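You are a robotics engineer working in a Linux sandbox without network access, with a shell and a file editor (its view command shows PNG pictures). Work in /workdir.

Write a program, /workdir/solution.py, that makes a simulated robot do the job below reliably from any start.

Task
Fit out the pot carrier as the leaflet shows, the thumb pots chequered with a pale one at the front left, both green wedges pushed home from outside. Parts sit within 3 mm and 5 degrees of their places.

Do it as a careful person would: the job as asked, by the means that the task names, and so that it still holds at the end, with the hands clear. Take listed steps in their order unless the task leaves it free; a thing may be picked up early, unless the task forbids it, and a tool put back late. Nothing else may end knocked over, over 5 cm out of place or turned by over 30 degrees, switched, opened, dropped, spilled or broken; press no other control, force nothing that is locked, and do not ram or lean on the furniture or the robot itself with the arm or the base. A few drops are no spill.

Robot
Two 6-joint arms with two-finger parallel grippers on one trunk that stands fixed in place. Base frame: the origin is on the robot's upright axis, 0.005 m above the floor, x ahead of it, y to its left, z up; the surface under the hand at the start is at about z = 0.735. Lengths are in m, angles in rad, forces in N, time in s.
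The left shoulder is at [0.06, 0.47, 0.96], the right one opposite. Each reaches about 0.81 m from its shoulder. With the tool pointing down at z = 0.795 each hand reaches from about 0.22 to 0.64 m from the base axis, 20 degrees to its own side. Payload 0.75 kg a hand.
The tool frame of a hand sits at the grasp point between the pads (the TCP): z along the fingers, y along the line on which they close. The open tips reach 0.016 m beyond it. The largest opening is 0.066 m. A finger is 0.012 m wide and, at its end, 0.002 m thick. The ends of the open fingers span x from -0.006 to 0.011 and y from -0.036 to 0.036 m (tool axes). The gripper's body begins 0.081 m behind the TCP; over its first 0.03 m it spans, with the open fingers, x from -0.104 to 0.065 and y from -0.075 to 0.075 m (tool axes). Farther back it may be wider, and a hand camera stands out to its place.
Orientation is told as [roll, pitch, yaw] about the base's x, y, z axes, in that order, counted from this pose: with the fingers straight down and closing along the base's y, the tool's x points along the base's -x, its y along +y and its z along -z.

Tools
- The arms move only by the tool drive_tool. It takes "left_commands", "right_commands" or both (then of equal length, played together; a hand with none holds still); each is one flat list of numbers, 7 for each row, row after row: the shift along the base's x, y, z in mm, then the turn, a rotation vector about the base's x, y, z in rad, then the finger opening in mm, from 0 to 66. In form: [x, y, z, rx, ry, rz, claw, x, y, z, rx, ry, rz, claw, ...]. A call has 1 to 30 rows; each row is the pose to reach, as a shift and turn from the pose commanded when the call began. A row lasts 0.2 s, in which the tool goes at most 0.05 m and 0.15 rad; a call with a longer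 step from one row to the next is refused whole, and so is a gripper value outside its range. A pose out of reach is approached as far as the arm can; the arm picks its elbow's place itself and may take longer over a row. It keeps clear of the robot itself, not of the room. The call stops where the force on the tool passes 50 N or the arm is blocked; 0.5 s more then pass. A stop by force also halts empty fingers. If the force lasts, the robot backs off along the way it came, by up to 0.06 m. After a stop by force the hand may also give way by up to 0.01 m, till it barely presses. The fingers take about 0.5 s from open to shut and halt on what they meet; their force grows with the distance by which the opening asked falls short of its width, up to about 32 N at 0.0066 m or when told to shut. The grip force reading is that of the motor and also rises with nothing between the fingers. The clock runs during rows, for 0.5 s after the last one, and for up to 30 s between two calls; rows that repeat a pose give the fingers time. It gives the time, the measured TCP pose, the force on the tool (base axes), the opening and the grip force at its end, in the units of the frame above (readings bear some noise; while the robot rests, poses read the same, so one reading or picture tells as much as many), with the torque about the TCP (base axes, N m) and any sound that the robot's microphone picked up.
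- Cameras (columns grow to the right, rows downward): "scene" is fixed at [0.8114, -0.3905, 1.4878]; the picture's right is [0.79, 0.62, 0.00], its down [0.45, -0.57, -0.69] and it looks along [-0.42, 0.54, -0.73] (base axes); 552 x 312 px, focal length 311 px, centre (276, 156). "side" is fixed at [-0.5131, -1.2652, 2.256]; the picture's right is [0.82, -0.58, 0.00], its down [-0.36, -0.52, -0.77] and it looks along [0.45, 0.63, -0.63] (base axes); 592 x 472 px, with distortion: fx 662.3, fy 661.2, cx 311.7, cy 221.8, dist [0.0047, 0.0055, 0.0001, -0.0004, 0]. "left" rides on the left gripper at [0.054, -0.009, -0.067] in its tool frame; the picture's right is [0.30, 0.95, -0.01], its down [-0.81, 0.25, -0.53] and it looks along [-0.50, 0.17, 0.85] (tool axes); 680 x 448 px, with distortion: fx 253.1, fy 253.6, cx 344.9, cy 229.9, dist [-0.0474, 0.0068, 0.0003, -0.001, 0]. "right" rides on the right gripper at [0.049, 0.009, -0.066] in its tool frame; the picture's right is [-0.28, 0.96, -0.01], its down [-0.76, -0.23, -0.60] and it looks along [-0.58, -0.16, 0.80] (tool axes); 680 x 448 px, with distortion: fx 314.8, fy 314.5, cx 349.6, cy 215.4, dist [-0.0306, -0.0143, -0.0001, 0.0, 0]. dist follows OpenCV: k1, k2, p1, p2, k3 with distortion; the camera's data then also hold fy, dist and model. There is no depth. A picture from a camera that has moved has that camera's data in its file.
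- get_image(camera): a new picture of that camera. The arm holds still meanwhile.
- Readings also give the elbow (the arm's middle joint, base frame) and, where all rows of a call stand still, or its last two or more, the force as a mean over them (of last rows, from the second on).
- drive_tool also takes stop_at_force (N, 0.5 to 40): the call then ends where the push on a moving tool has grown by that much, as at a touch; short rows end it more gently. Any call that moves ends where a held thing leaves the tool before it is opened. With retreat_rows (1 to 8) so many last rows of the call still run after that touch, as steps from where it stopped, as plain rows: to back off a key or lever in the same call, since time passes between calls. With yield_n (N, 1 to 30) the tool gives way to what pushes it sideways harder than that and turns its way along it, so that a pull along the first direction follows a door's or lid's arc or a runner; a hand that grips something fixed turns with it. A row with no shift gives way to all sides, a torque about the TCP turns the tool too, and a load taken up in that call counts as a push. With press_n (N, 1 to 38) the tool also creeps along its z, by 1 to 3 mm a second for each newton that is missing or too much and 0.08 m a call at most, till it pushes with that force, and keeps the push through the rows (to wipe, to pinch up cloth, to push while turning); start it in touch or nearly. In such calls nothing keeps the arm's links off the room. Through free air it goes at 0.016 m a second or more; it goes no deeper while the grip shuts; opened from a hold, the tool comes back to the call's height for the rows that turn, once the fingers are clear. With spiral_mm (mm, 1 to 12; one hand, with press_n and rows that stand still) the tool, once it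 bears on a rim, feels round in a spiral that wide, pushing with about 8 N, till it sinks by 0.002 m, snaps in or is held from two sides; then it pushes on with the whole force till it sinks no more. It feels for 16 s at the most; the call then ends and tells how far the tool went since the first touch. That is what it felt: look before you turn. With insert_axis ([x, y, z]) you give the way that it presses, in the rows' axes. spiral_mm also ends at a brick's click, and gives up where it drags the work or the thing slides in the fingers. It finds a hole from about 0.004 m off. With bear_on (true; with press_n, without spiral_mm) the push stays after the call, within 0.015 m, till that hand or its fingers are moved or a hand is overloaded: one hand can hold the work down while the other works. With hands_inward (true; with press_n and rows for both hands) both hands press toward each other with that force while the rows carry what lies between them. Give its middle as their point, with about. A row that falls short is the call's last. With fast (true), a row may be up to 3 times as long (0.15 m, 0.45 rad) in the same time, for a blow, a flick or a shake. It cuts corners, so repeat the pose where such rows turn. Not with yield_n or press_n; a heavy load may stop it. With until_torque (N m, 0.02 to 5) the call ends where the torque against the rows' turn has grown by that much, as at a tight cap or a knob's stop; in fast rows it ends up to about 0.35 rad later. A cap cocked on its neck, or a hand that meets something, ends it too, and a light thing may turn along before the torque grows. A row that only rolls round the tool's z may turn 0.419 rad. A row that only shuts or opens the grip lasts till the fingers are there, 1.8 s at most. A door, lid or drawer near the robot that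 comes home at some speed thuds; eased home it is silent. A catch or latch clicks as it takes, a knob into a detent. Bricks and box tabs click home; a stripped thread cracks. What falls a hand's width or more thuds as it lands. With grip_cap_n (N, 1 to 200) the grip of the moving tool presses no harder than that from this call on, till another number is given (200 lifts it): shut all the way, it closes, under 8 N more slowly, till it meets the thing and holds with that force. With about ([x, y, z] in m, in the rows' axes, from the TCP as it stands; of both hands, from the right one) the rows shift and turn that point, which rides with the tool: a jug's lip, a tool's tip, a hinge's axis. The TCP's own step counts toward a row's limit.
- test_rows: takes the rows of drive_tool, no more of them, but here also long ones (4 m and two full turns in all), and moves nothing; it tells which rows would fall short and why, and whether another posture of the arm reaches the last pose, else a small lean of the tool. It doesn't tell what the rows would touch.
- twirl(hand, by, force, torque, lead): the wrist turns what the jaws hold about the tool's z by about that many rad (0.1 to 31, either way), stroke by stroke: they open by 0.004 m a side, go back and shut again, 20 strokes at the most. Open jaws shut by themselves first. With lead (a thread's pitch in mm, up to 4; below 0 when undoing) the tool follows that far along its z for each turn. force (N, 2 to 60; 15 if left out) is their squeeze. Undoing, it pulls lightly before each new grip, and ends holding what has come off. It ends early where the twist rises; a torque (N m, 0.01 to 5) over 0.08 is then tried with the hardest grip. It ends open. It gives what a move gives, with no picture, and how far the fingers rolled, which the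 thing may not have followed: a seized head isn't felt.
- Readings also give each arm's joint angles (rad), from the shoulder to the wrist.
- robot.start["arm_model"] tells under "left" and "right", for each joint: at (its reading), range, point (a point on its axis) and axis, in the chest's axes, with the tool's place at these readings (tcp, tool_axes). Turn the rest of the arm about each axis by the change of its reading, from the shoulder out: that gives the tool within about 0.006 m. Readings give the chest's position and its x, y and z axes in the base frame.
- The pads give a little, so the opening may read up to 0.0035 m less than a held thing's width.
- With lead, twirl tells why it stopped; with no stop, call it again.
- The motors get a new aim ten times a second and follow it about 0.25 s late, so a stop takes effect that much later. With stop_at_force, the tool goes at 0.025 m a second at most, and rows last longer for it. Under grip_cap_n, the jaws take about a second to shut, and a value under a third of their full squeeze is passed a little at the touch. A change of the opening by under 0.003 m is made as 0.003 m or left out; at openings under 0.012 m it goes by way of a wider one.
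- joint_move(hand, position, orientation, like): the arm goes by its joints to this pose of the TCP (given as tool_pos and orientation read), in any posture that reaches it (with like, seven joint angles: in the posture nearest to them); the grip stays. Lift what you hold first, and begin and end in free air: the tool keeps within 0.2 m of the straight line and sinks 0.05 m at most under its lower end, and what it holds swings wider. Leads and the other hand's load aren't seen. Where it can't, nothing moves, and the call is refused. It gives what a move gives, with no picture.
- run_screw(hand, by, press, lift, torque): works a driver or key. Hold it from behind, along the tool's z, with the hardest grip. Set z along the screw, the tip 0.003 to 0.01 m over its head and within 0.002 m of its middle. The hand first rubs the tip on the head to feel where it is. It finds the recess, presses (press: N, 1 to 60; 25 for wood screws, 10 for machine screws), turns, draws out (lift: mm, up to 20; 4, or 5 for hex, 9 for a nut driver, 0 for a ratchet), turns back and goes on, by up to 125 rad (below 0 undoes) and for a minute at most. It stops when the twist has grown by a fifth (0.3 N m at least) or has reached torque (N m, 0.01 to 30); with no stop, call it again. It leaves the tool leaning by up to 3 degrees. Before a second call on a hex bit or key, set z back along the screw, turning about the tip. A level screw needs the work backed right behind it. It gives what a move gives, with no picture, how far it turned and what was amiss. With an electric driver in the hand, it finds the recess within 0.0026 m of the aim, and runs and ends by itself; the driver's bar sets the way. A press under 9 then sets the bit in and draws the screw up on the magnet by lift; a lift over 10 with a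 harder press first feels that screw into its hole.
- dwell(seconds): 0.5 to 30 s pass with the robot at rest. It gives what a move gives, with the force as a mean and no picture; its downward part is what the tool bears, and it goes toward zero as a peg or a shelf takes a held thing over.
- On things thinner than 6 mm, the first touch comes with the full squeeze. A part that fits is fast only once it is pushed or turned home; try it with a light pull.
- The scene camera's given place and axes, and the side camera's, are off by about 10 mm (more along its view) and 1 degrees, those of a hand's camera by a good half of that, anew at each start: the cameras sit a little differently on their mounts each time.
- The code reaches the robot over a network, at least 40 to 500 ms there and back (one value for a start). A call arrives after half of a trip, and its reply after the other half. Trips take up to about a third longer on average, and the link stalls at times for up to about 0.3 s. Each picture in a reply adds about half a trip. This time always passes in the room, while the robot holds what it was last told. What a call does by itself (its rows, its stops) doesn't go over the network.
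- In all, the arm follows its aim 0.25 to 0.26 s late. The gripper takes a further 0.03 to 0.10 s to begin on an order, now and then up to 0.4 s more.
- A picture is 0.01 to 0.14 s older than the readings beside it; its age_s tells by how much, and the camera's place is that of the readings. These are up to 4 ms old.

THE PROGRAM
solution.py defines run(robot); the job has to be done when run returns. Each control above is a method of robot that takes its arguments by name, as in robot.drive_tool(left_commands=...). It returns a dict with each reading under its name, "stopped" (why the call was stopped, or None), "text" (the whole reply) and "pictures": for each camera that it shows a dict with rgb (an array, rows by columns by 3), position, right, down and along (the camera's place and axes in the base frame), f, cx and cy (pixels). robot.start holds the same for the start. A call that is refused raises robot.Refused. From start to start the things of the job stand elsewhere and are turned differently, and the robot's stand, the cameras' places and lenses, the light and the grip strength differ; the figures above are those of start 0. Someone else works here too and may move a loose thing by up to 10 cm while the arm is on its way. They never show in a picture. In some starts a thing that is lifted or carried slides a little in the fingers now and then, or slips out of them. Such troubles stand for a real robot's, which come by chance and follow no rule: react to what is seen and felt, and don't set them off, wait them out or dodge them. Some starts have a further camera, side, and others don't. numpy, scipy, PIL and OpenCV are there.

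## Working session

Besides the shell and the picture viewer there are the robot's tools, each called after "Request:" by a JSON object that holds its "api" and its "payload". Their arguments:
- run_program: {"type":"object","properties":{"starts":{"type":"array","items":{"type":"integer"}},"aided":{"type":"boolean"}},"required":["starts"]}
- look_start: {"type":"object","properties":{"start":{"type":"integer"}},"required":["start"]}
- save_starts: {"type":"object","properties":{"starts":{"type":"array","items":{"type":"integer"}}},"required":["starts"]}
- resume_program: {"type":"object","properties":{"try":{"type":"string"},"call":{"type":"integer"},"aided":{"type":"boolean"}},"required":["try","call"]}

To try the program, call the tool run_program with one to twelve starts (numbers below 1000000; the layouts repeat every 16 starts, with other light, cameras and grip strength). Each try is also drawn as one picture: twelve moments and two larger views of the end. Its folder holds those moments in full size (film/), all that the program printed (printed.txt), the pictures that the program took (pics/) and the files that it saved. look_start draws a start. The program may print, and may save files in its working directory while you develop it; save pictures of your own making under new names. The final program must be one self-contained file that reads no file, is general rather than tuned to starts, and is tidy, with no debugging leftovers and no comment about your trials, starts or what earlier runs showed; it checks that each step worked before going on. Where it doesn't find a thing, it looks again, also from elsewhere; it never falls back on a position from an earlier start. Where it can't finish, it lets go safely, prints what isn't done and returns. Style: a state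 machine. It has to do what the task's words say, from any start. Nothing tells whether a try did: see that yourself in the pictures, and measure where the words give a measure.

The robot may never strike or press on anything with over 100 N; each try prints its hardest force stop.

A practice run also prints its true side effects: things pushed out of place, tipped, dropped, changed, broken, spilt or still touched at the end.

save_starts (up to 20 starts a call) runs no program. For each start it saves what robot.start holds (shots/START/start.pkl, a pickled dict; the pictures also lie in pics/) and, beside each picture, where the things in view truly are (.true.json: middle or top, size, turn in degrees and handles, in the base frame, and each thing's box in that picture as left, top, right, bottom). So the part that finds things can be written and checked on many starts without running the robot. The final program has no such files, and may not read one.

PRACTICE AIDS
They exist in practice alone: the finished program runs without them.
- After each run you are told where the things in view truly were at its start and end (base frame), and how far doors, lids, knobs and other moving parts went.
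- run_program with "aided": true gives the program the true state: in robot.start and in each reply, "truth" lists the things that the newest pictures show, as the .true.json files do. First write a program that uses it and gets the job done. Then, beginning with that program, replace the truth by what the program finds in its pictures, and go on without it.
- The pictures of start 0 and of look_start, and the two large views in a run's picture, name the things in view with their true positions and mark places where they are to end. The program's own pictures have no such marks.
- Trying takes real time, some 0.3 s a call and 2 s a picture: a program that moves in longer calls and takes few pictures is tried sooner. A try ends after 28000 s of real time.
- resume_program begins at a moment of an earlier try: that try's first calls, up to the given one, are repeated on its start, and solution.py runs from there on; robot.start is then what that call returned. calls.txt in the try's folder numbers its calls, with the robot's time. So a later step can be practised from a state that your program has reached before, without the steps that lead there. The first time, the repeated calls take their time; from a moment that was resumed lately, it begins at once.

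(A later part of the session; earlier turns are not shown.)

```bash
cd /workdir && cat src/i_job.py
```

```text
# ---------------------------------------------------------------- the job

MOST_TRIES = 10


class State(enum.Enum):
    SURVEY = "survey"
    CHOOSE = "choose"
    SEARCH = "search"
    APPROACH = "approach"
    GRIP = "grip"
    TOW = "tow"
    LIFT = "lift"
    HAND_OVER = "hand_over"
    CARRY = "carry"
    SET_DOWN = "set_down"
    ENTER = "enter"
    FEED = "feed"
    RELEASE = "release"
    CHECK = "check"
    RECOVER = "recover"
    REVIEW = "review"
    FINISH = "finish"
    END = "end"


class Fitter:
    """The state machine: each state is a method that returns the next state."""

    def __init__(self, robot):
        self.robot, self.scene = robot, Scene(robot.start)
        self.arms = {hand: Arm(robot, self.scene, hand) for hand in self.scene.hands.values()}
        self.eyes = Eyes(self.scene, self.arms)
        self.carrier = self.carrier_place = self.seat = self.move = self.giving = self.watcher = None
        self.seats, self.done, self.reviewed = [], set(), set()
        self.last_seen, self.lost_kinds = None, set()
        self.dither, self.random = np.zeros(6), np.random.default_rng(0)
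        self.troubles = self.searches = self.returns = 0

    def run(self):
        state = State.SURVEY
        while state is not State.END:
            try:
                state = getattr(self, state.value)()
            except (Trouble, self.robot.Refused) as trouble:
                state = self.after_trouble(state, trouble)
        undone = [seat.name for seat in self.seats if seat not in self.done]
        if undone or not self.seats:
            print("Not done:", ", ".join(undone) or "everything, as the carrier wasn't found")
        else:
            print("The pot carrier is fitted out.")

    def after_trouble(self, state, trouble):
        print(f"{state.value}: {trouble}")
        self.troubles += 1
        self.move, self.giving = self.giving or self.move, None
        if state is State.FINISH:
            return State.END
        return State.RECOVER if self.troubles < 25 else State.FINISH

    # ------------------------------------------------------------ helpers

    @property
    def arm(self):
        return self.arms[self.move.hand]

    @property
    def holding(self):
        return self.move is not None and self.scene.held_by(self.move.hand) is not None

    def loose_parts(self, seat):
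        parts = [part for part in self.scene.of_kind(seat.kind)
                 if all(part is not other.part for other in self.seats)]
        if seat.pale is None or not parts:
            return parts
        shades = {pot: np.median(pot.shades) for pot in self.scene.of_kind("pot") if pot.shades}
        middle = np.mean(np.percentile(list(shades.values()), (20, 80)))
        return [pot for pot in parts if pot in shades and (shades[pot] > middle) == seat.pale]

    def errors(self, part, seat):
        """How far the part's leading corners are beside their way in, and have yet to go."""
        corners = np.array(list(itertools.product(*zip(part.solid.low, part.solid.high))))
        home = seat.nearest(part.place, self.scene.scale)
        goals = apply(home, corners * self.scene.scale)
        leading = (goals - goals.mean(0)) @ seat.way < 0
        apart = (apply(part.place, corners * self.scene.scale) - goals)[leading]
        to_go = apart @ seat.way
        return np.abs((apart - np.outer(to_go, seat.way)) @ home[:3, :3]).max(), to_go.max()

    def beside(self):
        return self.errors(self.move.part, self.move.seat)[0]

    def way_left(self):
        return self.errors(self.move.part, self.move.seat)[1]

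    def has_entered(self, depth=2.2 * MM):
        gate = self.move.seat.entry * self.scene.scale
        return self.beside() < 8 * MM and self.way_left() < gate - depth

    def is_home(self, part, seat, slack=1.0):
        scale = self.scene.scale
        middle = pose(part.solid.middle * scale)
        error = offset(seat.nearest(part.place, scale) @ middle, part.place @ middle)
        return (np.linalg.norm(error[:3]) < 1.9 * MM * slack
                and np.linalg.norm(error[3:]) < 3.6 * DEG * slack
                and self.errors(part, seat)[1] < 2.2 * MM * slack)

    def tool_at_part(self, height):
        tool = self.move.grip.tool(self.move.part.place, self.move.slack)
        return shifted(tool, rise_of(tool) * height)

    def tool_for(self, height):
        """The tool's pose with the held part that far from home; a wedge keeps its head up."""
        seat, part = self.move.seat, self.move.part
        home = nudged(seat.places(self.scene.scale)[self.move.twin], self.dither)
        early = np.clip(height / 0.026, 0, 1)
        off_the_bottom = UP * (1 - seat.way[2]) * (1 + 0.9 * early) * MM
        return pose(home[:3, 3] + seat.way * height + off_the_bottom,
                    rot_exp(np.cross(seat.way, UP) * early * 2 * DEG) @ home[:3, :3]) @ inv(part.local)

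    def off_aim(self, tool, along_weight):
        """How far the held part's ends are from where that tool pose would have them."""
        part, way = self.move.part, self.move.seat.way
        ends = np.outer((-1, 1), part.solid.high * (1, 0, 0))
        apart = apply(tool @ part.local, ends) - apply(part.place, ends)
        beside = np.linalg.norm(apart - np.outer(apart @ way, way), axis=1)
        return max(*beside, along_weight * abs(apart.mean(0) @ way))

    def hover(self, height, near):
        """Hops to that far from home until the part is seen to have come near enough."""
        for tries in range(14):
            self.arm.hop(self.tool_for(height), self.move.seat.way)
            if self.off_aim(self.tool_for(height), 0.4) < near or tries % 5 == 4:
                self.watch()
                if self.off_aim(self.tool_for(height), 0.4) < 1.25 * near:
                    return
            near *= 1.1
        raise Trouble(f"the arm doesn't hold the {self.move.part.kind} steady")

    def try_elsewhere(self):
        """Shifts and turns the aim a little, in case the pictures mislead."""
        x, y, turn = self.random.uniform(-0.7, 0.7, 3) * MM
        self.dither = np.array([x, y, 0, 0, 0, 0.6 * turn / self.move.part.solid.radius])

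    def part_has_moved(self):
        way = offset(self.move.start, self.move.part.place)
        return np.linalg.norm(way[:3]) > 0.01 or np.linalg.norm(way[3:]) > 10 * DEG

    def has_slid(self, slack):
        way = offset(self.move.hold, inv(self.move.part.local) @ AT_PINCH) / slack
        return np.linalg.norm(way[:3]) > 3 * MM or np.linalg.norm(way[3:]) > 2.5 * DEG

    def check_hold(self):
        move = self.move
        if move.hand.gap < max(move.grip.width - 0.009, 0.0008):
            if not self.giving:
                self.lose(move.part)
            raise Trouble(f"the {move.part.kind} is not in the fingers")

    def unseat(self, part):
        for seat in self.seats:
            if seat.part is part:
                seat.part = None
                self.done.discard(seat)

    def lose(self, part):
        self.unseat(part)
        self.last_seen = part.place[:3, 3]
        self.lost_kinds.add(part.kind)
        self.reviewed.clear()
        if part is not self.carrier:
            self.scene.remove(part)

    def post_watcher(self):
        """Takes the other hand to where its camera sees the part go in."""
        move, seat, other = self.move, self.move.seat, self.scene.other_hand(self.move.hand)
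        entering = self.tool_for(seat.entry / 2) @ move.part.local
        keep_off = [shape for height in (0, seat.entry + 0.05)
                    for shape in self.arm.shapes(self.tool_for(height))]
        posted = seat.tight and self.eyes.go_see_part(other, move.part, entering, 0.22, 55,
                                                      keep_off=keep_off)
        self.watcher = other if posted else None

    def watch(self):
        """Measures the part against its seat, from its own hand and from the other."""
        part, base = self.move.part, self.move.seat.parent
        if self.holding:
            self.check_hold()
            self.scene.loosen(part, jolt(part) / 25 ** 2)
        self.scene.loosen(self.carrier, jolt(self.carrier) / 20 ** 2)
        bases = [base] if base in self.scene.bodies else []
        self.eyes.look(self.move.hand, *bases, part, second=self.watcher)
        if self.holding and bases and (base.misses or part.misses > 1):
            raise Trouble(f"the {part.kind} can't be seen against the {base.kind}")
        if self.holding and self.has_slid(3):
            raise Trouble(f"the {part.kind} has slid in the fingers")

    def let_go(self):
        """Takes any load off the arm, opens the fingers and draws them up; where the part was."""
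        move, arm = self.move, self.arm
        if move.seat.tight or move.purpose is Purpose.TOW:
            arm.follow([move.hand.read], touching=True)
        place = move.part.place
        arm.set_claw(min(OPEN, max(move.grip.width, move.hand.gap) + LET_GO))
        arm.glide(shifted(move.hand.place, UP * 0.04), 0.01)
        return place

    def grip_as_it_is(self):
        grip = copy.copy(self.move.grip)
        grip.local, grip.width = inv(self.move.part.local), max(grip.width, self.move.hand.gap)
        return grip

    def replan_put(self):
        """Fits the move to how the part now sits in the fingers; False if it has to change hands.

        A part that can't reach its seat, or keeps giving trouble, is set aside for a new grip.
        """
        move = self.move
        planner, grip = Planner(self.scene, move.part), self.grip_as_it_is()
        move.hold, is_sign = grip.local @ AT_PINCH, move.part.kind == "sign"
        twin = planner.put(move.hand, grip, move.seat)[1]
        if twin is not None and (move.troubles % 4 < 3 if is_sign else move.troubles < 2):
            move.twin = twin
            return True
        if is_sign:
            return False
        stages = [{(move.hand, grip): 0}]
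        if self.seat.kind == move.part.kind and move.troubles < 3:
            stages.append(planner.puts(self.seat))
        stop = planner.best_stop(*stages)[1]
        if stop:
            move.seat, move.twin = stop, 0
        return stop is not None

    def set_down_here(self):
        """Lowers the held part onto whatever is under it, and lets go."""
        hand, part = self.move.hand, self.move.part
        others, tool = self.scene.shapes([part]), hand.place
        while room_for(self.scene, self.arm.shapes(tool), others, 0.002) > 0.001:
            tool = shifted(tool, -UP * 0.002)
        self.arm.glide(tool, touching=True)
        self.let_go()
        self.lose(part)

    # ------------------------------------------------------------ states

    def survey(self):
        """Looks the table over and finds the carrier and the parts."""
        scene, pictures = self.scene, []
        with scene.looking_back():
            for name, hand in scene.hands.items():
                picture = scene.take_in(hand, self.robot.start["pictures"][name])
                scene.see_fingers(picture)
                hand.table_hue = picture.table_hue
                pictures.append(picture)
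        self.eyes.map_ground(pictures)
        for scatter in (0, 0.04, 0.08):
            pictures += self.eyes.scan_table(scatter)
            with scene.looking_back():
                self.carrier = find_carrier(scene, pictures)
            if self.carrier:
                self.eyes.settle(pictures)
                self.eyes.find_missing(pictures)
                self.seats, self.carrier_place = leaflet_steps(self.carrier), self.carrier.place
                return State.CHOOSE
        return State.FINISH

    def choose(self):
        """Plans the next move toward the first step of the leaflet that isn't done."""
        seat = self.seat = next((seat for seat in self.seats if seat not in self.done), None)
        if self.carrier.misses > 1:
            return State.SEARCH
        if (seat is None or seat.kind == "handle") and not self.done <= self.reviewed:
            return State.REVIEW
        if seat is None:
            return self.choose_way_back()
        parts = [seat.part] if seat.part else self.loose_parts(seat)
        missing = self.scene.missing(seat.kind)
        if missing and (self.searches < 3 or missing > 2 or not parts):
            return State.SEARCH
        self.searches = 0
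        self.move = plan_move(self.scene, parts, seat)[1] if parts else None
        seat.tries += 1
        if self.move is None or seat.tries > MOST_TRIES:
            print(f"There is no way left to fit the {seat.name}.")
            return State.FINISH
        return State.APPROACH

    def choose_way_back(self):
        """Has the carrier slid back if it has come far from where it stood."""
        way = offset(self.carrier.place, self.carrier_place)
        self.returns += 1
        if self.returns > 3 or (np.hypot(*way[:2]) < 0.038 and abs(way[5]) < 23 * DEG):
            return State.FINISH
        places = [nudged(self.carrier.place, way * share) for share in (0.8, 1)]
        self.move = best_of(plan_tows(self.scene, self.carrier, places))[1]
        return State.APPROACH if self.move else State.FINISH

    def search(self):
        """Looks for what is missing, first round where it was last seen, then everywhere."""
        self.searches += 1
        if self.searches > 6:
            print("A part is nowhere to be seen.")
            return State.FINISH
        near, self.last_seen, before = self.last_seen, None, self.carrier.place
        if self.carrier.misses > 1:
            pictures = self.eyes.scan_round(before[:3, 3])
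            with self.scene.looking_back():
                if not refind_carrier(self.scene, pictures, self.carrier):
                    return State.SEARCH
            self.carrier_place = self.carrier.place @ inv(before) @ self.carrier_place
            self.eyes.map_ground(pictures)
        else:
            pictures = self.eyes.scan_table(0.04) if near is None else self.eyes.scan_round(near)
            for body in list(self.scene.bodies):
                if body.kind in COUNTS and body.parent is self.scene.table and body.misses > 2:
                    self.lose(body)
            self.eyes.find_missing(pictures, self.searches - 1, self.lost_kinds)
        return State.CARRY if self.holding else State.CHOOSE

    def approach(self):
        """Brings the open hand over the part, and sees that this is still there."""
        move, arm = self.move, self.arm
        hand, part = move.hand, move.part
        self.eyes.make_room(hand)
        self.watcher, self.dither = None, np.zeros(6)
        arm.open_aloft(move.opening)
        arm.go_above(self.tool_at_part(0.03))
        self.eyes.look(hand, part, wide=True)
        if not (part.parent.seen if part.seen is None else part.seen):
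            if not self.eyes.inspect(hand, part, 1):
                self.lose(part)
                raise Trouble(f"the {part.kind} is no longer where it was")
            arm.open_aloft(move.opening)
        if self.part_has_moved():
            return State.CHOOSE
        arm.reach(self.tool_at_part(0.03))
        return State.GRIP

    def grip(self):
        """Takes the fingers down round the part by sight, and shuts them."""
        move, arm, reached = self.move, self.arm, []
        sought = [body for body in self.scene.bodies if body in (move.part, move.part.parent)]
        for tries in range(9):
            self.eyes.look(move.hand, move.part, second=self.giving and self.giving.hand)
            if self.part_has_moved() or sum(body.misses for body in sought) >= len(sought):
                raise Trouble(f"the {move.part.kind} has moved")
            goal = self.tool_at_part(0) @ AT_PINCH
            height = (move.hand.place @ AT_PINCH - goal)[:3, 3] @ rise_of(goal)
            miss = np.abs(offset(self.tool_at_part(height) @ AT_PINCH, move.hand.place @ AT_PINCH)[:3])
            held_up = len(reached) > 2 and min(reached[-2:]) > 1.7 * MM and height > 0.7 * reached[-2]
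            ease = MM * (1 + max(held_up, (tries - 2) / 3))
            if abs(height) < 1.7 * ease and (miss < np.array([2, 1.4, 2]) * ease).all():
                arm.set_claw(0)
                return State.TOW if move.purpose is Purpose.TOW else State.LIFT
            if held_up:
                break
            astride = (miss < np.array([4, 2.2, 4]) * (ease + MM * (height < 0.01))).all()
            reached = reached + [height] if astride else []
            if not arm.glide(self.tool_at_part(0 if astride else 0.025), 0.008):
                break
        raise Trouble(f"the fingers don't get round the {move.part.kind}")

    def tow(self):
        """Draws the part over the table."""
        move, scene, part = self.move, self.scene, self.move.part
        start, goal = part.place, move.seat.places(scene.scale)[0]
        hold = inv(start) @ move.hand.place
        steps = int(np.linalg.norm(((goal - start) @ hold)[:3, 3]) / 0.02) + 1
        for step in range(steps):
            before = move.hand.place
            self.arm.glide(between(start, goal, (step + 1) / steps) @ hold, 0.004, touching=True)
            motion = move.hand.place @ inv(before)
            guess = pose((*(motion @ part.place)[:2, 3], start[2, 3]),
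                         rot_z(yaw_of(motion)) @ part.place[:3, :3])
            scene.put(part, scene.table, guess, jolt(part))
            self.eyes.look(move.hand, part)
        self.let_go()
        scene.loosen(part, jolt(part))
        self.eyes.inspect(move.hand, part, 1)
        if part is self.carrier:
            self.reviewed.clear()
        return State.CHOOSE

    def lift(self):
        """Lifts the part and sees how it sits in the fingers; one that is in its seat stays."""
        move, scene = self.move, self.scene
        hand, part, seat = move.hand, move.part, move.seat
        in_seat = seat.part is part and self.has_entered()
        way_out = next((each.way for each in self.seats if each.part is part), UP)
        miss = offset(self.tool_at_part(0) @ AT_PINCH, hand.place @ AT_PINCH) * (1, 0, 1, 0, 1, 0)
        squared = nudged(hand.place @ AT_PINCH, -miss) @ inv(move.grip.local @ AT_PINCH)
        unsquared = offset(squared, part.place) * 0.4 * (part.kind not in SLATS)
        self.check_hold()
        self.unseat(part)
        part.askew = move.purpose is Purpose.HAND_OVER
        scene.put(part, hand, squared, np.outer(unsquared, unsquared))
        scene.loosen(part, jolt(part) / 6 + about_pinch(part, doubt(0.12, 0.25)))
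        if in_seat:
            move.twin = seat.twin_of(part.place)
            self.post_watcher()
            self.watch()
            return State.FEED if seat.tight else State.SET_DOWN
        if self.giving:
            giver, self.giving = self.arms[self.giving.hand], None
            giver.set_claw(min(OPEN, giver.hand.gap + LET_GO))
            giver.glide(giver.hand.place @ pose(-UP * 0.06))
            giver.park()
        else:
            self.arm.glide(shifted(hand.place, way_out * 0.04), 0.01, touching=True)
        self.check_hold()
        self.eyes.look(hand, part)
        return State.CARRY

    def hand_over(self):
        """Holds the part out to the other hand, which can take it with a better grip."""
        move, part, taker = self.move, self.move.part, self.scene.other_hand(self.move.hand)
        self.seat.tries += 1
        is_due = part.kind == self.seat.kind and self.seat.tries <= MOST_TRIES
        meeting = is_due and Meeting(self.scene, part, self.seat).best(move.hand, self.grip_as_it_is())[1]
        if not meeting:
            raise Trouble(f"the other hand can't take the {part.kind} over")
        place, grip = meeting
        self.eyes.make_room(move.hand)
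        self.arm.reach(place @ inv(part.local))
        self.check_hold()
        self.eyes.look(move.hand, part)
        self.giving = move
        self.move = Move(taker, part, grip, 0, Meeting.opening(grip), self.seat, 0, Purpose.CARRY)
        self.arm.open_aloft(self.move.opening)
        self.arm.reach(self.tool_at_part(0.03) @ pose(-UP * 0.04))
        self.eyes.look(taker, part, second=move.hand)
        self.arm.glide(self.tool_at_part(0.03))
        return State.GRIP

    def carry(self):
        """Brings the part to just before its seat."""
        move, arm = self.move, self.arm
        if move.purpose is Purpose.HAND_OVER or not self.replan_put():
            return State.HAND_OVER
        seat, self.dither = move.seat, np.zeros(6)
        clear, aloft = seat.entry + 0.018, UP * (1 - seat.way[2]) * 0.012
        arm.go_above(self.tool_for(clear))
        self.check_hold()
        self.eyes.look(move.hand, self.carrier, move.part, wide=True)
        if seat.parent.misses:
            self.eyes.inspect(move.hand, seat.parent, 1)
            raise Trouble(f"the {seat.parent.kind} has moved")
        if self.has_slid(1):
            return State.CARRY
        self.post_watcher()
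        for tries in range(4):
            arm.reach(shifted(self.tool_for(clear), aloft))
            self.watch()
            if self.off_aim(shifted(self.tool_for(clear), aloft), 0) < (4 + tries) * MM:
                return State.ENTER if seat.tight else State.SET_DOWN
        raise Trouble(f"the arm doesn't bring the {move.part.kind} to its place")

    def set_down(self):
        """Lowers the part onto its place, and tries again until it stands right."""
        move, seat = self.move, self.move.seat
        for tries in range(6):
            self.hover(5 * MM, 0.8 * MM if seat is self.seat else 3 * MM)
            self.arm.dip(self.way_left() + (0.8 + 0.5 * tries) * MM, UP)
            self.watch()
            if self.way_left() < (1.3 + 0.4 * tries) * MM:
                if seat is not self.seat or self.is_home(move.part, seat, 0.7 + 0.1 * tries):
                    return State.RELEASE
                miss = offset(seat.nearest(move.part.place, self.scene.scale), move.part.place)
                self.dither[:2] -= np.clip(miss[:2], -2 * MM, 2 * MM) / 2
        raise Trouble(f"the {move.part.kind} doesn't come down on its place")

    def enter(self):
        """Lines the part up and dips it into its seat, aiming off by what the dips have drifted."""
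        move, seat = self.move, self.move.seat
        gate = seat.entry * self.scene.scale
        before, near = (2.5 * MM, 0.9 * MM) if seat.kind == "wedge" else (4 * MM, 0.55 * MM)
        for tries in range(8):
            self.dither = np.zeros(6)
            if tries > 1 and tries % 3:
                self.try_elsewhere()
            lead = np.sum(move.drifts, 0) / (len(move.drifts) + 1) * seat.way[2]
            self.dither[:2] -= lead
            self.hover(gate + before, near)
            self.dither[:2] += lead
            lined_up, hold = move.part.place, move.part.local
            for _ in range(2):
                self.arm.dip(self.way_left() - gate + 4.5 * MM, seat.way)
                self.watch()
                if self.has_entered():
                    return State.FEED
                if not self.has_entered(0.7 * MM):
                    break
            drift = offset(lined_up, move.hand.place @ hold)[:2]
            swing = offset(hold, move.part.local)[:2]
            move.drifts.append(np.clip(drift, -3.5 * MM, 3.5 * MM) + np.clip(swing, -MM, MM))
        raise Trouble(f"the {move.part.kind} won't go in")

    def feed(self):
        """Pushes the part home by steps, and eases off where it sticks."""
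        gates, stalls = self.move.seat.gates * self.scene.scale, 0
        most_stalls = 3 if self.move.part.kind == "wedge" else 5
        while (left := self.way_left()) > 0.8 * MM and stalls < most_stalls:
            height = max(left - (0.008 if stalls else 0.016), -1.5 * MM,
                         *(gate - 6 * MM for gate in gates if gate < left + 1.5 * MM))
            self.arm.glide(self.tool_for(height), 0.004, touching=True)
            self.watch()
            if self.way_left() > 0.7 * left + 0.3 * height:
                if self.way_left() < 1.6 * MM:
                    break
                stalls += 1
                self.try_elsewhere()
                self.arm.glide(self.tool_for(self.way_left() + 2.5 * MM), touching=True)
                self.watch()
        if not self.has_entered():
            raise Trouble(f"the {self.move.part.kind} won't go in")
        return State.RELEASE

    def release(self):
        move, scene, place = self.move, self.scene, self.let_go()
        sunk = (move.seat.nearest(place, scene.scale) - place)[2, 3]
        scene.put(move.part, move.seat.parent, shifted(place, UP * max(0, sunk)),
                  doubt((0.2, 0.2, 0.6), 0.3))
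        move.seat.part = move.part
        for body in scene.bodies:
            if body is move.part or body.parent is self.carrier:
                scene.loosen(body, jolt(body) / (5 if body is move.part else 20))
        return State.CHECK

    def check(self):
        """Sees whether the part sits in its place, from more sides where one look leaves doubt."""
        seat, part = self.move.seat, self.move.part
        self.watch()
        if seat is self.seat:
            self.done.add(seat)
            self.reviewed.discard(seat)
            if not (part.seen and self.is_home(part, seat, 0.85)):
                self.look_closer(self.move.hand, seat)
        return State.CHOOSE

    def look_closer(self, hand, seat, slack=1.0):
        self.done.discard(seat)
        self.eyes.make_room(hand)
        if not self.eyes.inspect(hand, seat.part, 2):
            self.lose(seat.part)
            raise Trouble(f"the {seat.name} doesn't show in its seat")
        if self.is_home(seat.part, seat, slack):
            self.done.add(seat)

    def recover(self):
        """Backs the hands out after trouble; a held part gets another try or is set aside.

        A wedge is left in its slot, as it might drag the carrier along.
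        """
        move = self.move
        if move:
            move.part.failed_holds.append((move.hand, move.grip))
        if self.holding:
            move.troubles += 1
            if move.seat.kind == "wedge" and move.seat.tight and self.has_entered():
                return State.RELEASE
            if move.troubles > (10 if move.part.kind == "sign" else 4):
                self.set_down_here()
            else:
                back = move.seat.entry + 0.02 - self.way_left()
                if back > 0 and self.beside() < 0.02:
                    self.arm.glide(shifted(move.hand.place, move.seat.way * back), touching=True)
                self.arm.rise()
                self.eyes.make_room(move.hand)
                self.check_hold()
                self.eyes.look(move.hand, self.carrier, move.part, wide=True)
                return State.SEARCH if self.carrier.misses > 1 else State.CARRY
        for arm in self.arms.values():
            if arm.claw < arm.hand.gap - 0.002:
                arm.set_claw(min(OPEN, arm.hand.gap + LET_GO))
            arm.rise()
        return State.CHOOSE if self.seats else State.SURVEY

    def review(self):
        """Looks over what stands out of the carrier, and takes back any step that has not held."""
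        hand = self.eyes.nearest_hand(self.carrier.place[:3, 3])
        seats = [seat for seat in self.seats if seat in self.done and "divider" not in seat.kind]
        self.reviewed = set(self.done)
        self.eyes.make_room(hand)
        self.eyes.inspect(hand, self.carrier, 2, [seat.part for seat in seats])
        for seat in seats:
            if seat.part.misses or not self.is_home(seat.part, seat, 1.15):
                self.look_closer(hand, seat, 1.2)
        return State.CHOOSE

    def finish(self):
        if self.holding:
            self.set_down_here()
        for arm in self.arms.values():
            arm.rise()
        for arm in self.arms.values():
            arm.park()
        return State.END


def run(robot):
    Fitter(robot).run()
```

```bash
cd /workdir && cat src/d_world.py
```

```text
# ---------------------------------------------------------------- what is known of the scene

def doubt(shift, turn):
    """Covariance of a pose from standard deviations in mm and degrees."""
    return np.diag(np.r_[np.ones(3) * shift * MM, np.ones(3) * turn * DEG] ** 2)


def in_own_axes(spread, place):
    """A covariance that is given along the outer axes, told in a pose's own."""
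    turn = adjoint(pose(rot=place[:3, :3].T))
    return turn @ spread @ turn.T


class Body:
    """A thing whose pose is kept relative to what it rests on or is held by."""

    def __init__(self, kind, parent, local, slots):
        self.kind, self.parent, self.local, self.slots = kind, parent, local, slots
        self.sightings = self.misses = 0
        self.seen, self.fits, self.askew = None, [], False
        self.shades, self.keyhole_vote, self.failed_holds = [], 0.0, []

    @property
    def solid(self):
        return SOLIDS[self.kind]

    @property
    def place(self):
        return self.local if self.parent is None else self.parent.place @ self.local

    def motion(self, size):
        """How the body moves in the base frame with each number of the filter's state."""
        out = np.zeros((6, size)) if self.parent is None else self.parent.motion(size)
        out[:, self.slots] += adjoint(self.place)
        return out

    def correct(self, change):
        self.local = nudged(self.local, change[self.slots])


def told_camera(data):
    u, _, vt = np.linalg.svd(np.array([data["right"], data["down"], data["along"]]).T)
    return pose(data["position"], u @ vt)


class Hand:
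    """Where a hand truly is: its readings, put right by the errors found so far."""

    ERRORS = np.r_[0.015, 0.015, 0.015, 0.04, 0.04, 0.04, np.full(7, 0.008),
                   np.full(3, 0.001), 0.003, 0.003]
    DRIFT = doubt(0.7, 0.12)
    NOISE = doubt(0.2, 0.06)

    def __init__(self, start, name, scene):
        self.name, self.chain = name, Chain(start, name)
        self.gap = start[name + "_finger_gap"]
        self.read = read_pose(start, name)
        self.q = self.chain.joints(self.read)
        self.told_mount = inv(self.read) @ told_camera(start["pictures"][name])
        self.lens = Lens(start["pictures"][name])
        self.errors, self.drift, self.noise = np.zeros(len(self.ERRORS)), np.zeros(6), np.zeros(6)
        self.error_slots = scene.grow(np.diag(self.ERRORS ** 2))
        self.drift_slots, self.noise_slots = scene.grow(self.DRIFT), scene.grow(self.NOISE)
        self.camera = Body("camera", self, self.told_mount, scene.grow(doubt((3.5, 3.5, 6), 0.45)))
        self.table_hue, self.calibrations = None, 0
        self.place = self.true_pose(self.read)

    def _joint_errors(self, q):
        """What each error adds to each joint: an offset, and sag under the links' weight."""
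        axes, _, tool = self.chain.links(q)
        upper, fore = np.sin(q[1] + UPPER_BEND), np.sin(q[1] + q[2])
        hand = axes @ np.array([-tool[1, 2], tool[0, 2], 0])
        sag = np.zeros((6, 7))
        sag[1, :3], sag[2, 3:5] = (upper, fore, hand[1]), (fore, hand[2])
        sag[3, 5], sag[4, 6] = hand[3], hand[4]
        return np.c_[np.eye(6), sag]

    def true_pose(self, read):
        q, foot = self.chain.joints(read), pose(self.chain.shoulder)
        bent = self.chain.tool(q + self._joint_errors(q) @ self.errors[:13])
        tool = bent @ inv(self.chain.tool(q)) @ read
        return nudged(nudged(foot, np.r_[self.errors[13:], 0]) @ inv(foot) @ tool,
                      self.drift + self.noise)

    def reading_for(self, place):
        """What the arm reads when the tool truly is at this pose."""
        read = place
        for _ in range(4):
            read = read @ inv(self.true_pose(read)) @ place
        return read

    def motion(self, size):
        axes, points, _ = self.chain.links(self.q)
        screws = np.c_[np.cross(points, axes), axes].T
        out = np.zeros((6, size))
        out[:, self.error_slots] = np.c_[screws @ self._joint_errors(self.q),
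                                         adjoint(pose(self.chain.shoulder))[:, :5]]
        out[:, self.drift_slots] = out[:, self.noise_slots] = adjoint(self.place)
        return out

    def correct(self, change):
        self.errors = self.errors + change[self.error_slots]
        self.drift = self.drift + change[self.drift_slots]
        self.noise = self.noise + change[self.noise_slots]
        self.camera.correct(change)
        self.place = self.true_pose(self.read)

    def shapes(self):
        return self.chain.shapes(self.place, self.gap)


def with_scale(spread, scale_doubt):
    out = np.pad(spread, (0, 1))
    out[6, 6] = scale_doubt ** 2
    return out


MODEL_DOUBT = with_scale(doubt(0.1, 0.04), 0.001)
SETTLING = with_scale(doubt(0.4, 0.3), 0.005)
EDGE_ON = 0.22


def mean_of(fits, value, spare):
    """The mean over the points of several fits, with some spare points that count nought."""
    return sum(value(fit) * fit.count for fit in fits) / (sum(fit.count for fit in fits) + spare)


def worth(fits):
    return mean_of(fits, lambda fit: fit.share + fit.snug, 10)


class Scene:
    """A Kalman filter over the parts' poses, their common scale and the arms' errors."""

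    def __init__(self, start):
        self.spread = np.zeros((0, 0))
        self.scale, self.scale_slot = 0.965, self.grow(np.eye(1) * 0.03 ** 2)
        self.hands = {name: Hand(start, name, self) for name in HANDS}
        self.table = Body("table", None, pose((0, 0, 0.74)), self.grow(doubt((0, 0, 8), 0)))
        self.own_width = self.hands["left"].chain.shoulder[1] + 0.1
        self.ground = Ground(self.own_width)
        self.trunk = Shape(TRUNK, pose(start["chest position"]))
        self.bodies = []
        self.spare_slots = []

    @property
    def table_z(self):
        return self.table.local[2, 3]

    def grow(self, spread):
        old, more = len(self.spread), len(spread)
        self.spread = np.pad(self.spread, (0, more))
        self.spread[old:, old:] = spread
        return slice(old, old + more)

    def _fade(self, slots, keep, fresh):
        self.spread[slots] *= keep
        self.spread[:, slots] *= keep
        self.spread[slots, slots] += (1 - keep ** 2) * fresh

    def of_kind(self, kind):
        return [b for b in self.bodies if b.kind == kind]

    def missing(self, kind):
        return COUNTS[kind] - len(self.of_kind(kind))

    def held_by(self, hand):
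        return next((b for b in self.bodies if b.parent is hand), None)

    def other_hand(self, hand):
        return next(h for h in self.hands.values() if h is not hand)

    def shape(self, body, place=None):
        return Shape(body.solid, body.place if place is None else place, self.scale)

    def shapes(self, but=()):
        return [self.shape(b) for b in self.bodies if b not in but]

    def add(self, kind, place, spread, parent=None):
        slots = self.spare_slots.pop() if self.spare_slots else self.grow(spread)
        self.bodies.append(Body(kind, None, place, slots))
        self.put(self.bodies[-1], parent or self.table, place, spread)
        return self.bodies[-1]

    def remove(self, body):
        if body in self.bodies:
            self.bodies.remove(body)
            self.spare_slots.append(body.slots)

    def put(self, body, parent, place, spread):
        """The body now goes with this parent, at about this pose."""
        body.parent, body.local, body.misses = parent, inv(parent.place) @ place, 0
        self._fade(body.slots, 0, spread)

    def loosen(self, body, spread):
        self.spread[body.slots, body.slots] += spread

    def turn(self, body, by):
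        """Gives a body other axes, where its shape lets it be taken either way."""
        carry = adjoint(inv(by))
        body.local = body.local @ by
        self.spread[body.slots] = carry @ self.spread[body.slots]
        self.spread[:, body.slots] = self.spread[:, body.slots] @ carry.T

    def set_reading(self, hand, read):
        way = offset(hand.read, read)
        gone = np.linalg.norm(way[:3]) / 0.4 + np.linalg.norm(way[3:]) / 1.5
        slow, quick = np.exp(-gone), np.exp(-20 * gone)
        self._fade(hand.drift_slots, slow, hand.DRIFT)
        self._fade(hand.noise_slots, quick, hand.NOISE)
        hand.drift, hand.noise = hand.drift * slow, hand.noise * quick
        hand.read, hand.q = read, hand.chain.joints(read)
        hand.place = hand.true_pose(read)

    def _rows(self, body, other):
        """How the state moves the body, in its own axes, against the other."""
        size = len(self.spread)
        rows = np.zeros((7, size))
        rows[:6] = adjoint(inv(body.place)) @ (body.motion(size) - other.motion(size))
        rows[6, self.scale_slot] = body.kind in SOLIDS
        return rows

    def doubt_between(self, body, other):
        rows = self._rows(body, other)
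        return rows @ self.spread @ rows.T

    def absorb(self, body, camera, fit):
        rows = self._rows(body, camera)
        shared = self.spread @ rows.T
        gain = shared @ np.linalg.inv(np.eye(7) + fit.information @ (rows @ shared + MODEL_DOUBT))
        change = gain @ fit.pull
        self.spread -= gain @ fit.information @ shared.T
        self.spread = (self.spread + self.spread.T) / 2
        self.scale += change[self.scale_slot][0]
        for thing in [self.table, *self.hands.values(), *self.bodies]:
            thing.correct(change)

    def take_in(self, hand, data):
        """Makes a Picture of a camera's data; these also tell where the arm reads itself."""
        self.set_reading(hand, told_camera(data) @ inv(hand.told_mount))
        picture = Picture(data, hand.table_hue)
        picture.hand, picture.read, picture.gap = hand, hand.read, hand.gap
        picture.camera, picture.other_arm = hand.camera.place, self.other_hand(hand).shapes()
        return picture

    def screens(self, picture, but=()):
        """What may hide things in a picture, in the camera's axes, each with a margin."""
        back = inv(picture.camera)
        fingers = finger_shapes(inv(picture.hand.camera.local), picture.gap)
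        arm = zip(picture.other_arm, (1.5 * MM, 1.5 * MM, 4 * MM, 10 * MM))
        return ([(finger, 0.6 * MM) for finger in fingers]
                + [(Shape(s.solid, back @ s.place), margin) for s, margin in arm]
                + [(self.shape(b, back @ b.place), 0.0) for b in self.bodies if b not in but])

    @contextlib.contextmanager
    def looking_back(self):
        """For work on earlier pictures; the hands' readings are put back afterwards."""
        readings = {hand: hand.read for hand in self.hands.values()}
        yield
        for hand, read in readings.items():
            self.set_reading(hand, read)

    @contextlib.contextmanager
    def supposing(self, body, place):
        local, body.local = body.local, inv(body.parent.place) @ place
        yield
        body.local = local

    def recall(self, picture):
        """Goes back to the posture in which a picture was taken."""
        self.set_reading(picture.hand, picture.read)
        picture.camera = picture.hand.camera.place

    def edge_fit(self, picture, kind, place, but=(), usable=None):
        """Seen edge on, the sign's faces act as mirrors, and only its near edge can be told."""
        eye = apply(inv(place), picture.camera[:3, 3])
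        if kind == "sign" and abs(unit(eye)[1]) < EDGE_ON:
            kind = "sign's top" if eye[2] - SIGN_HIGH * MM > eye[0] / 3 else "sign's side"
        return EdgeFit(picture, SOLIDS[kind], inv(picture.camera) @ place, self.scale,
                       self.screens(picture, but), usable)

    def see_fingers(self, picture):
        """Finds how the camera sits on its hand from the fingers in its picture."""
        hand = picture.hand
        solid = finger_ends(hand.gap)
        fingers = self.add("fingers", hand.place, doubt(0.15, 0.15), hand)
        fit = EdgeFit(picture, solid, inv(hand.camera.local), 1.0,
                      usable=solid.points[:, 2] > solid.low[2] + 0.5 * MM)
        fit.solve(self.doubt_between(fingers, hand.camera))
        if fit.share > 0.45:
            self.absorb(fingers, hand.camera, fit)
        self.remove(fingers)
        picture.camera = hand.camera.place
        return fit

    def _fit(self, picture, body, step=np.zeros(7), more=0.0):
        fit = self.edge_fit(picture, body.kind, nudged(body.place, step[:6]), [body])
        return fit.solve(self.doubt_between(body, picture.hand.camera) + more)

    def _fit_as_moved(self, body, more, least):
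        """A fit at another pose that all the pictures bear out clearly better, or None."""
        best, most = None, worth(body.fits) + 0.04
        for picture in (fit.picture for fit in body.fits):
            moved = self._fit(picture, body, more=more)
            if moved.share > least + 0.08 + 10 / moved.count:
                left = 4 * np.linalg.inv(moved.information + moved.stiffness)
                fits = [moved] + [self._fit(fit.picture, body, moved.step, left)
                                  for fit in body.fits if fit.picture is not picture]
                value = (worth(fits) - 10 / sum(fit.count for fit in fits)
                         - 0.006 * moved.step @ moved.stiffness @ moved.step)
                if value > most:
                    best, most = moved, value
        return best

    def see(self, pictures, body, more=None, least=0.55):
        """Fits a known body: True if it is there, False if not, None if it can't be told.

        With more, a covariance, it is also sought as if it had been moved by about that much.
        """
        body.fits = [fit for fit in (self._fit(p, body) for p in pictures) if fit.count >= 25]
        if not body.fits:
            return None
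        fits = body.fits
        if more is not None and min(fit.share for fit in fits) < 0.96:
            moved = self._fit_as_moved(body, np.pad(more, (0, 1)), least)
            if moved:
                self.loosen(body, more)
                fits[:] = [moved] + [fit for fit in fits if fit.picture is not moved.picture]
        fresh = True
        for k, picture in enumerate([fit.picture for fit in fits]):
            fits[k] = fits[k] if fresh else self._fit(picture, body)
            if fits[k].share > least + 5 / (fits[k].count + 1):
                self.absorb(body, picture.hand.camera, fits[k])
                body.sightings, fresh = body.sightings + 1, False
                for each in pictures:
                    each.camera = each.hand.camera.place
        return bool(not fresh and mean_of(fits, lambda fit: fit.share, 0) > least)

    def study_pot(self, picture, pot):
        """Notes how pale a pot is, and whether it fits better a quarter turn round."""
        as_is, turned = (self.edge_fit(picture, "pot", pot.place @ by, [pot]).solve(SETTLING)
                         for by in (np.eye(4), QUARTER_TURN))
        if as_is.share > 0.6 and as_is.count > 60:
            within = (pot.solid.points - pot.solid.outward * 2 * MM)[as_is.chosen]
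            pot.shades.append(picture.paleness(apply(pot.place, within * self.scale)))
            pot.keyhole_vote += as_is.count * (as_is.snug - turned.snug)
            if pot.keyhole_vote < 0:
                self.turn(pot, QUARTER_TURN)
                pot.keyhole_vote *= -1
```

```bash
cd /workdir && cat dev/creep.py dev/hooks.py dev/x_rub.py dev/rubs.py; ls runs | tail -8; ls runs/028_start111 | head -20
```

```text
from ov import *
np.set_printoptions(precision=1,suppress=True,linewidth=200,sign=' ')
s=int(sys.argv[2]);L=rp.load(sys.argv[1],s);S=snaps(L);R=np.load('/tmp/d3.npy');R=R[R[:,0]==s];M0=None
for r in R[int(sys.argv[3]):int(sys.argv[4])]:
    sn=S[int(r[1])-1];B={b[0]:b[1] for b in sn['bodies']};H=sn['hands']['left'][0];P=inv(H)@B['sign'];M=inv(H)@sn['camera'];M0=M if M0 is None else M0
    print('%4d g%d'%tuple(r[1:3]),'pre',r[9:12],'post',r[3:9],'IN' if r[-1] else '  ','foot y %.2f top y %.2f'%(P[1,3]/MM,apply(P,UP*.053)[1]/MM),'sc %.4f'%sn['scale'])


# ---- dev hooks (logging only)
import pickle as _pk2, time as _tm2
_LOG = open('trace.txt', 'w'); _SN = open('snaps.pkl', 'wb'); _F = []
def _say(*a): print(REC.n, *a, file=_LOG, flush=True)
def _wrap(cls, name, before=None, after=None):
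    f = getattr(cls, name)
    def g(self, *a, **k):
        if before: before(self, *a, **k)
        r = f(self, *a, **k)
        if after: after(self, r, *a, **k)
        return r
    setattr(cls, name, g)
def _err(part, seat, scale):
    m = pose(part.solid.middle * scale); e = offset(seat.nearest(part.place, scale) @ m, part.place @ m)
    return '[%.1f %.1f %.1f | %.1f %.1f %.1f]' % (*e[:3] / MM, *e[3:] / DEG)
def _after_look(self, p, hand, *focus, wide=False, second=None):
    sc = self.scene; F = _F[0]
    fit = [b for b in sc.bodies if b.fits and b.fits[0].picture.n >= p.n]
    s = ' '.join('%s%s%s' % (b.kind[:2], '' if b.seen else '!', ','.join('%s%.0f/%d' % (f.picture.hand.name[0] if second else '', 100 * f.share, f.count) for f in b.fits)) for b in fit if b in focus or not b.seen or b.kind == 'stand' and not wide)
    m = F.move
    if m and m.part in focus:
        if F.state in ('approach', 'grip'):
            e = offset(m.grip.tool(m.part.place, m.slack) @ pose(PINCH), m.hand.place @ pose(PINCH)); s += ' tool[%.1f %.1f %.1f | %.1f %.1f %.1f]' % (*e[:3] / MM, *e[3:] / DEG)
        elif m.seat: s += ' ' + _err(m.part, m.seat, sc.scale)
        if m.part.parent is m.hand:
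            e = offset(pose(PINCH), m.part.local @ m.grip.local @ pose(PINCH)); s += ' in[%.1f %.1f %.1f | %.1f %.1f %.1f] gap %.1f' % (*e[:3] / MM, *e[3:] / DEG, m.hand.gap / MM)
        if F.carrier in focus: s += ' car %.1f %.1f %.1f' % (*F.carrier.place[:2, 3] / MM, yaw_of(F.carrier.place) / DEG)
    _say('  look', hand.name[0], s)
    for n, h in ((p.n, hand), (p.n + 1, second))[:2 if second else 1]: _pk2.dump(dict(n=n, scale=sc.scale, camera=h.camera.place, hands={h.name: (h.place, h.gap) for h in sc.hands.values()}, table_z=sc.table_z, bodies=[(b.kind, b.place, b in fit and b.seen) for b in sc.bodies]), _SN); _SN.flush()
_wrap(Arm, 'snap', after=lambda s, p: setattr(p, 'n', REC.n))
_wrap(Eyes, 'look', after=_after_look)
_wrap(Fitter, '__init__', after=lambda s, *a: _F.append(s))
def _state(name):
    def before(s):
        s.state = name; m = s.move
        _say(name.upper().replace('APPROACH', 'PICK'), *([s.seat and s.seat.name, '->', m.seat.name, m.hand.name, 'at', m.part.place[:3, 3].round(3), 'x %.0f tilt %.0f slack %.0f open %.0f' % (m.grip.point[0] / MM, np.arccos(np.clip(-m.grip.local[2, 2], -1, 1)) / DEG, m.slack / DEG, m.opening / MM)] if name == 'approach' else []), 'cpu %.0f' % _tm2.process_time())
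        if name in ('choose', 'finish', 'recover'):
            try: _pk2.dump(_plain(s), open('scene%04d.pkl' % REC.n, 'wb'))
            except Exception as e: _say('dump failed', e)
    return before
def _plain(s):
    sc = s.scene; g = sc.ground
    return dict(scale=sc.scale, table=sc.table.local, ground=dict(height=g.height.astype(np.float16), seen_past=g.seen_past, wall=g.wall),
                hands={n: dict(errors=h.errors, read=h.read, gap=h.gap, mount=h.camera.local, hue=h.table_hue) for n, h in sc.hands.items()},
                bodies=[(b.kind, b.place, getattr(b.parent, 'kind', None) or b.parent.name, b.shades, next((t.name for t in s.seats if t.part is b), None)) for b in sc.bodies], done=[t.name for t in s.done])
for _s in State:
    if hasattr(Fitter, _s.value): _wrap(Fitter, _s.value, before=_state(_s.value))
_wrap(Fitter, 'after_trouble', before=lambda s, st, t: _say('TROUBLE', t))
_wrap(Scene, '_fit_as_moved', after=lambda s, r, b, *a: r and _say('   moved', b.kind[:2], (r.step[:3] / MM).round(1), (r.step[3:6] / DEG).round(1)))
_wrap(Eyes, 'go_see', after=lambda s, r, h, *a, **k: r or _say('NOTE no viewpoint', h.name))
_wrap(Fitter, 'replan_put', before=lambda s: setattr(s, '_was', s.move.seat), after=lambda s, r: s._was is s.move.seat or _say('NOTE aside'))
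_wrap(Fitter, 'look_closer', before=lambda s, h, t, *a: _say('NOTE closer', t.name, _err(t.part, t, s.scene.scale)))
_wrap(Arm, 'dip', before=lambda s, *a: _say('  dip'))

# ---- dev: enter each part several times
_steps = leaflet_steps
def leaflet_steps(c):
    s = _steps(c); return [s[k] for k in (4,)]
_feed = Fitter.feed
def _feed2(s):
    s.seat.again = getattr(s.seat, 'again', 0) + 1
    if s.seat.again > {'sign': 7, 'short divider': 3}.get(s.seat.kind, 1): return _feed(s)
    _say('FEED again')
    s.arm.glide(s.tool_for(s.seat.entry + 0.012), touching=True); s.move.drifts = []; s.watch()
    return State.ENTER
Fitter.feed = _feed2
_enter = Fitter.enter
def _enter2(s):
    if getattr(s.seat, 'again', 0) in (2, 5) and getattr(s.seat, 'forced', 0) != s.seat.again:
        s.seat.forced = s.seat.again; s.move.troubles = 2; raise Trouble('forced')
    return _enter(s)
Fitter.enter = _enter2
import glob,re,sys
for d in sorted(glob.glob('/workdir/runs/%03d_start*'%int(sys.argv[1]))):
    o=d.split('start')[-1]+' '
    for l in open(d+'/trace.txt'):
        t=l.split()
        if t[1]=='PICK' and re.search('divider|sign',l): o+=' %s:'%('si' if 'sign' in l else 'lo' if 'long' in l else 'sh')
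        elif t[1]=='PICK': break
        o+={'dip':'d','rub':'R','FEED':'+' ,'TROUBLE':'!','HAND_OVER':'H'}.get(t[1],'') if not (t[1]=='FEED' and o[-1]=='+') else ''
    print(o)
027_start109
027_start111
027_start115
027_start98
028_start109
028_start111
028_start115
028_start98
calls.txt
film
film.png
log.pkl
pics
printed.txt
scene0023.pkl
scene0116.pkl
scene0209.pkl
scene0345.pkl
scene0433.pkl
scene0525.pkl
scene0672.pkl
scene0746.pkl
scene0828.pkl
scene0899.pkl
scene0905.pkl
snaps.pkl
solution.py
trace.txt
```

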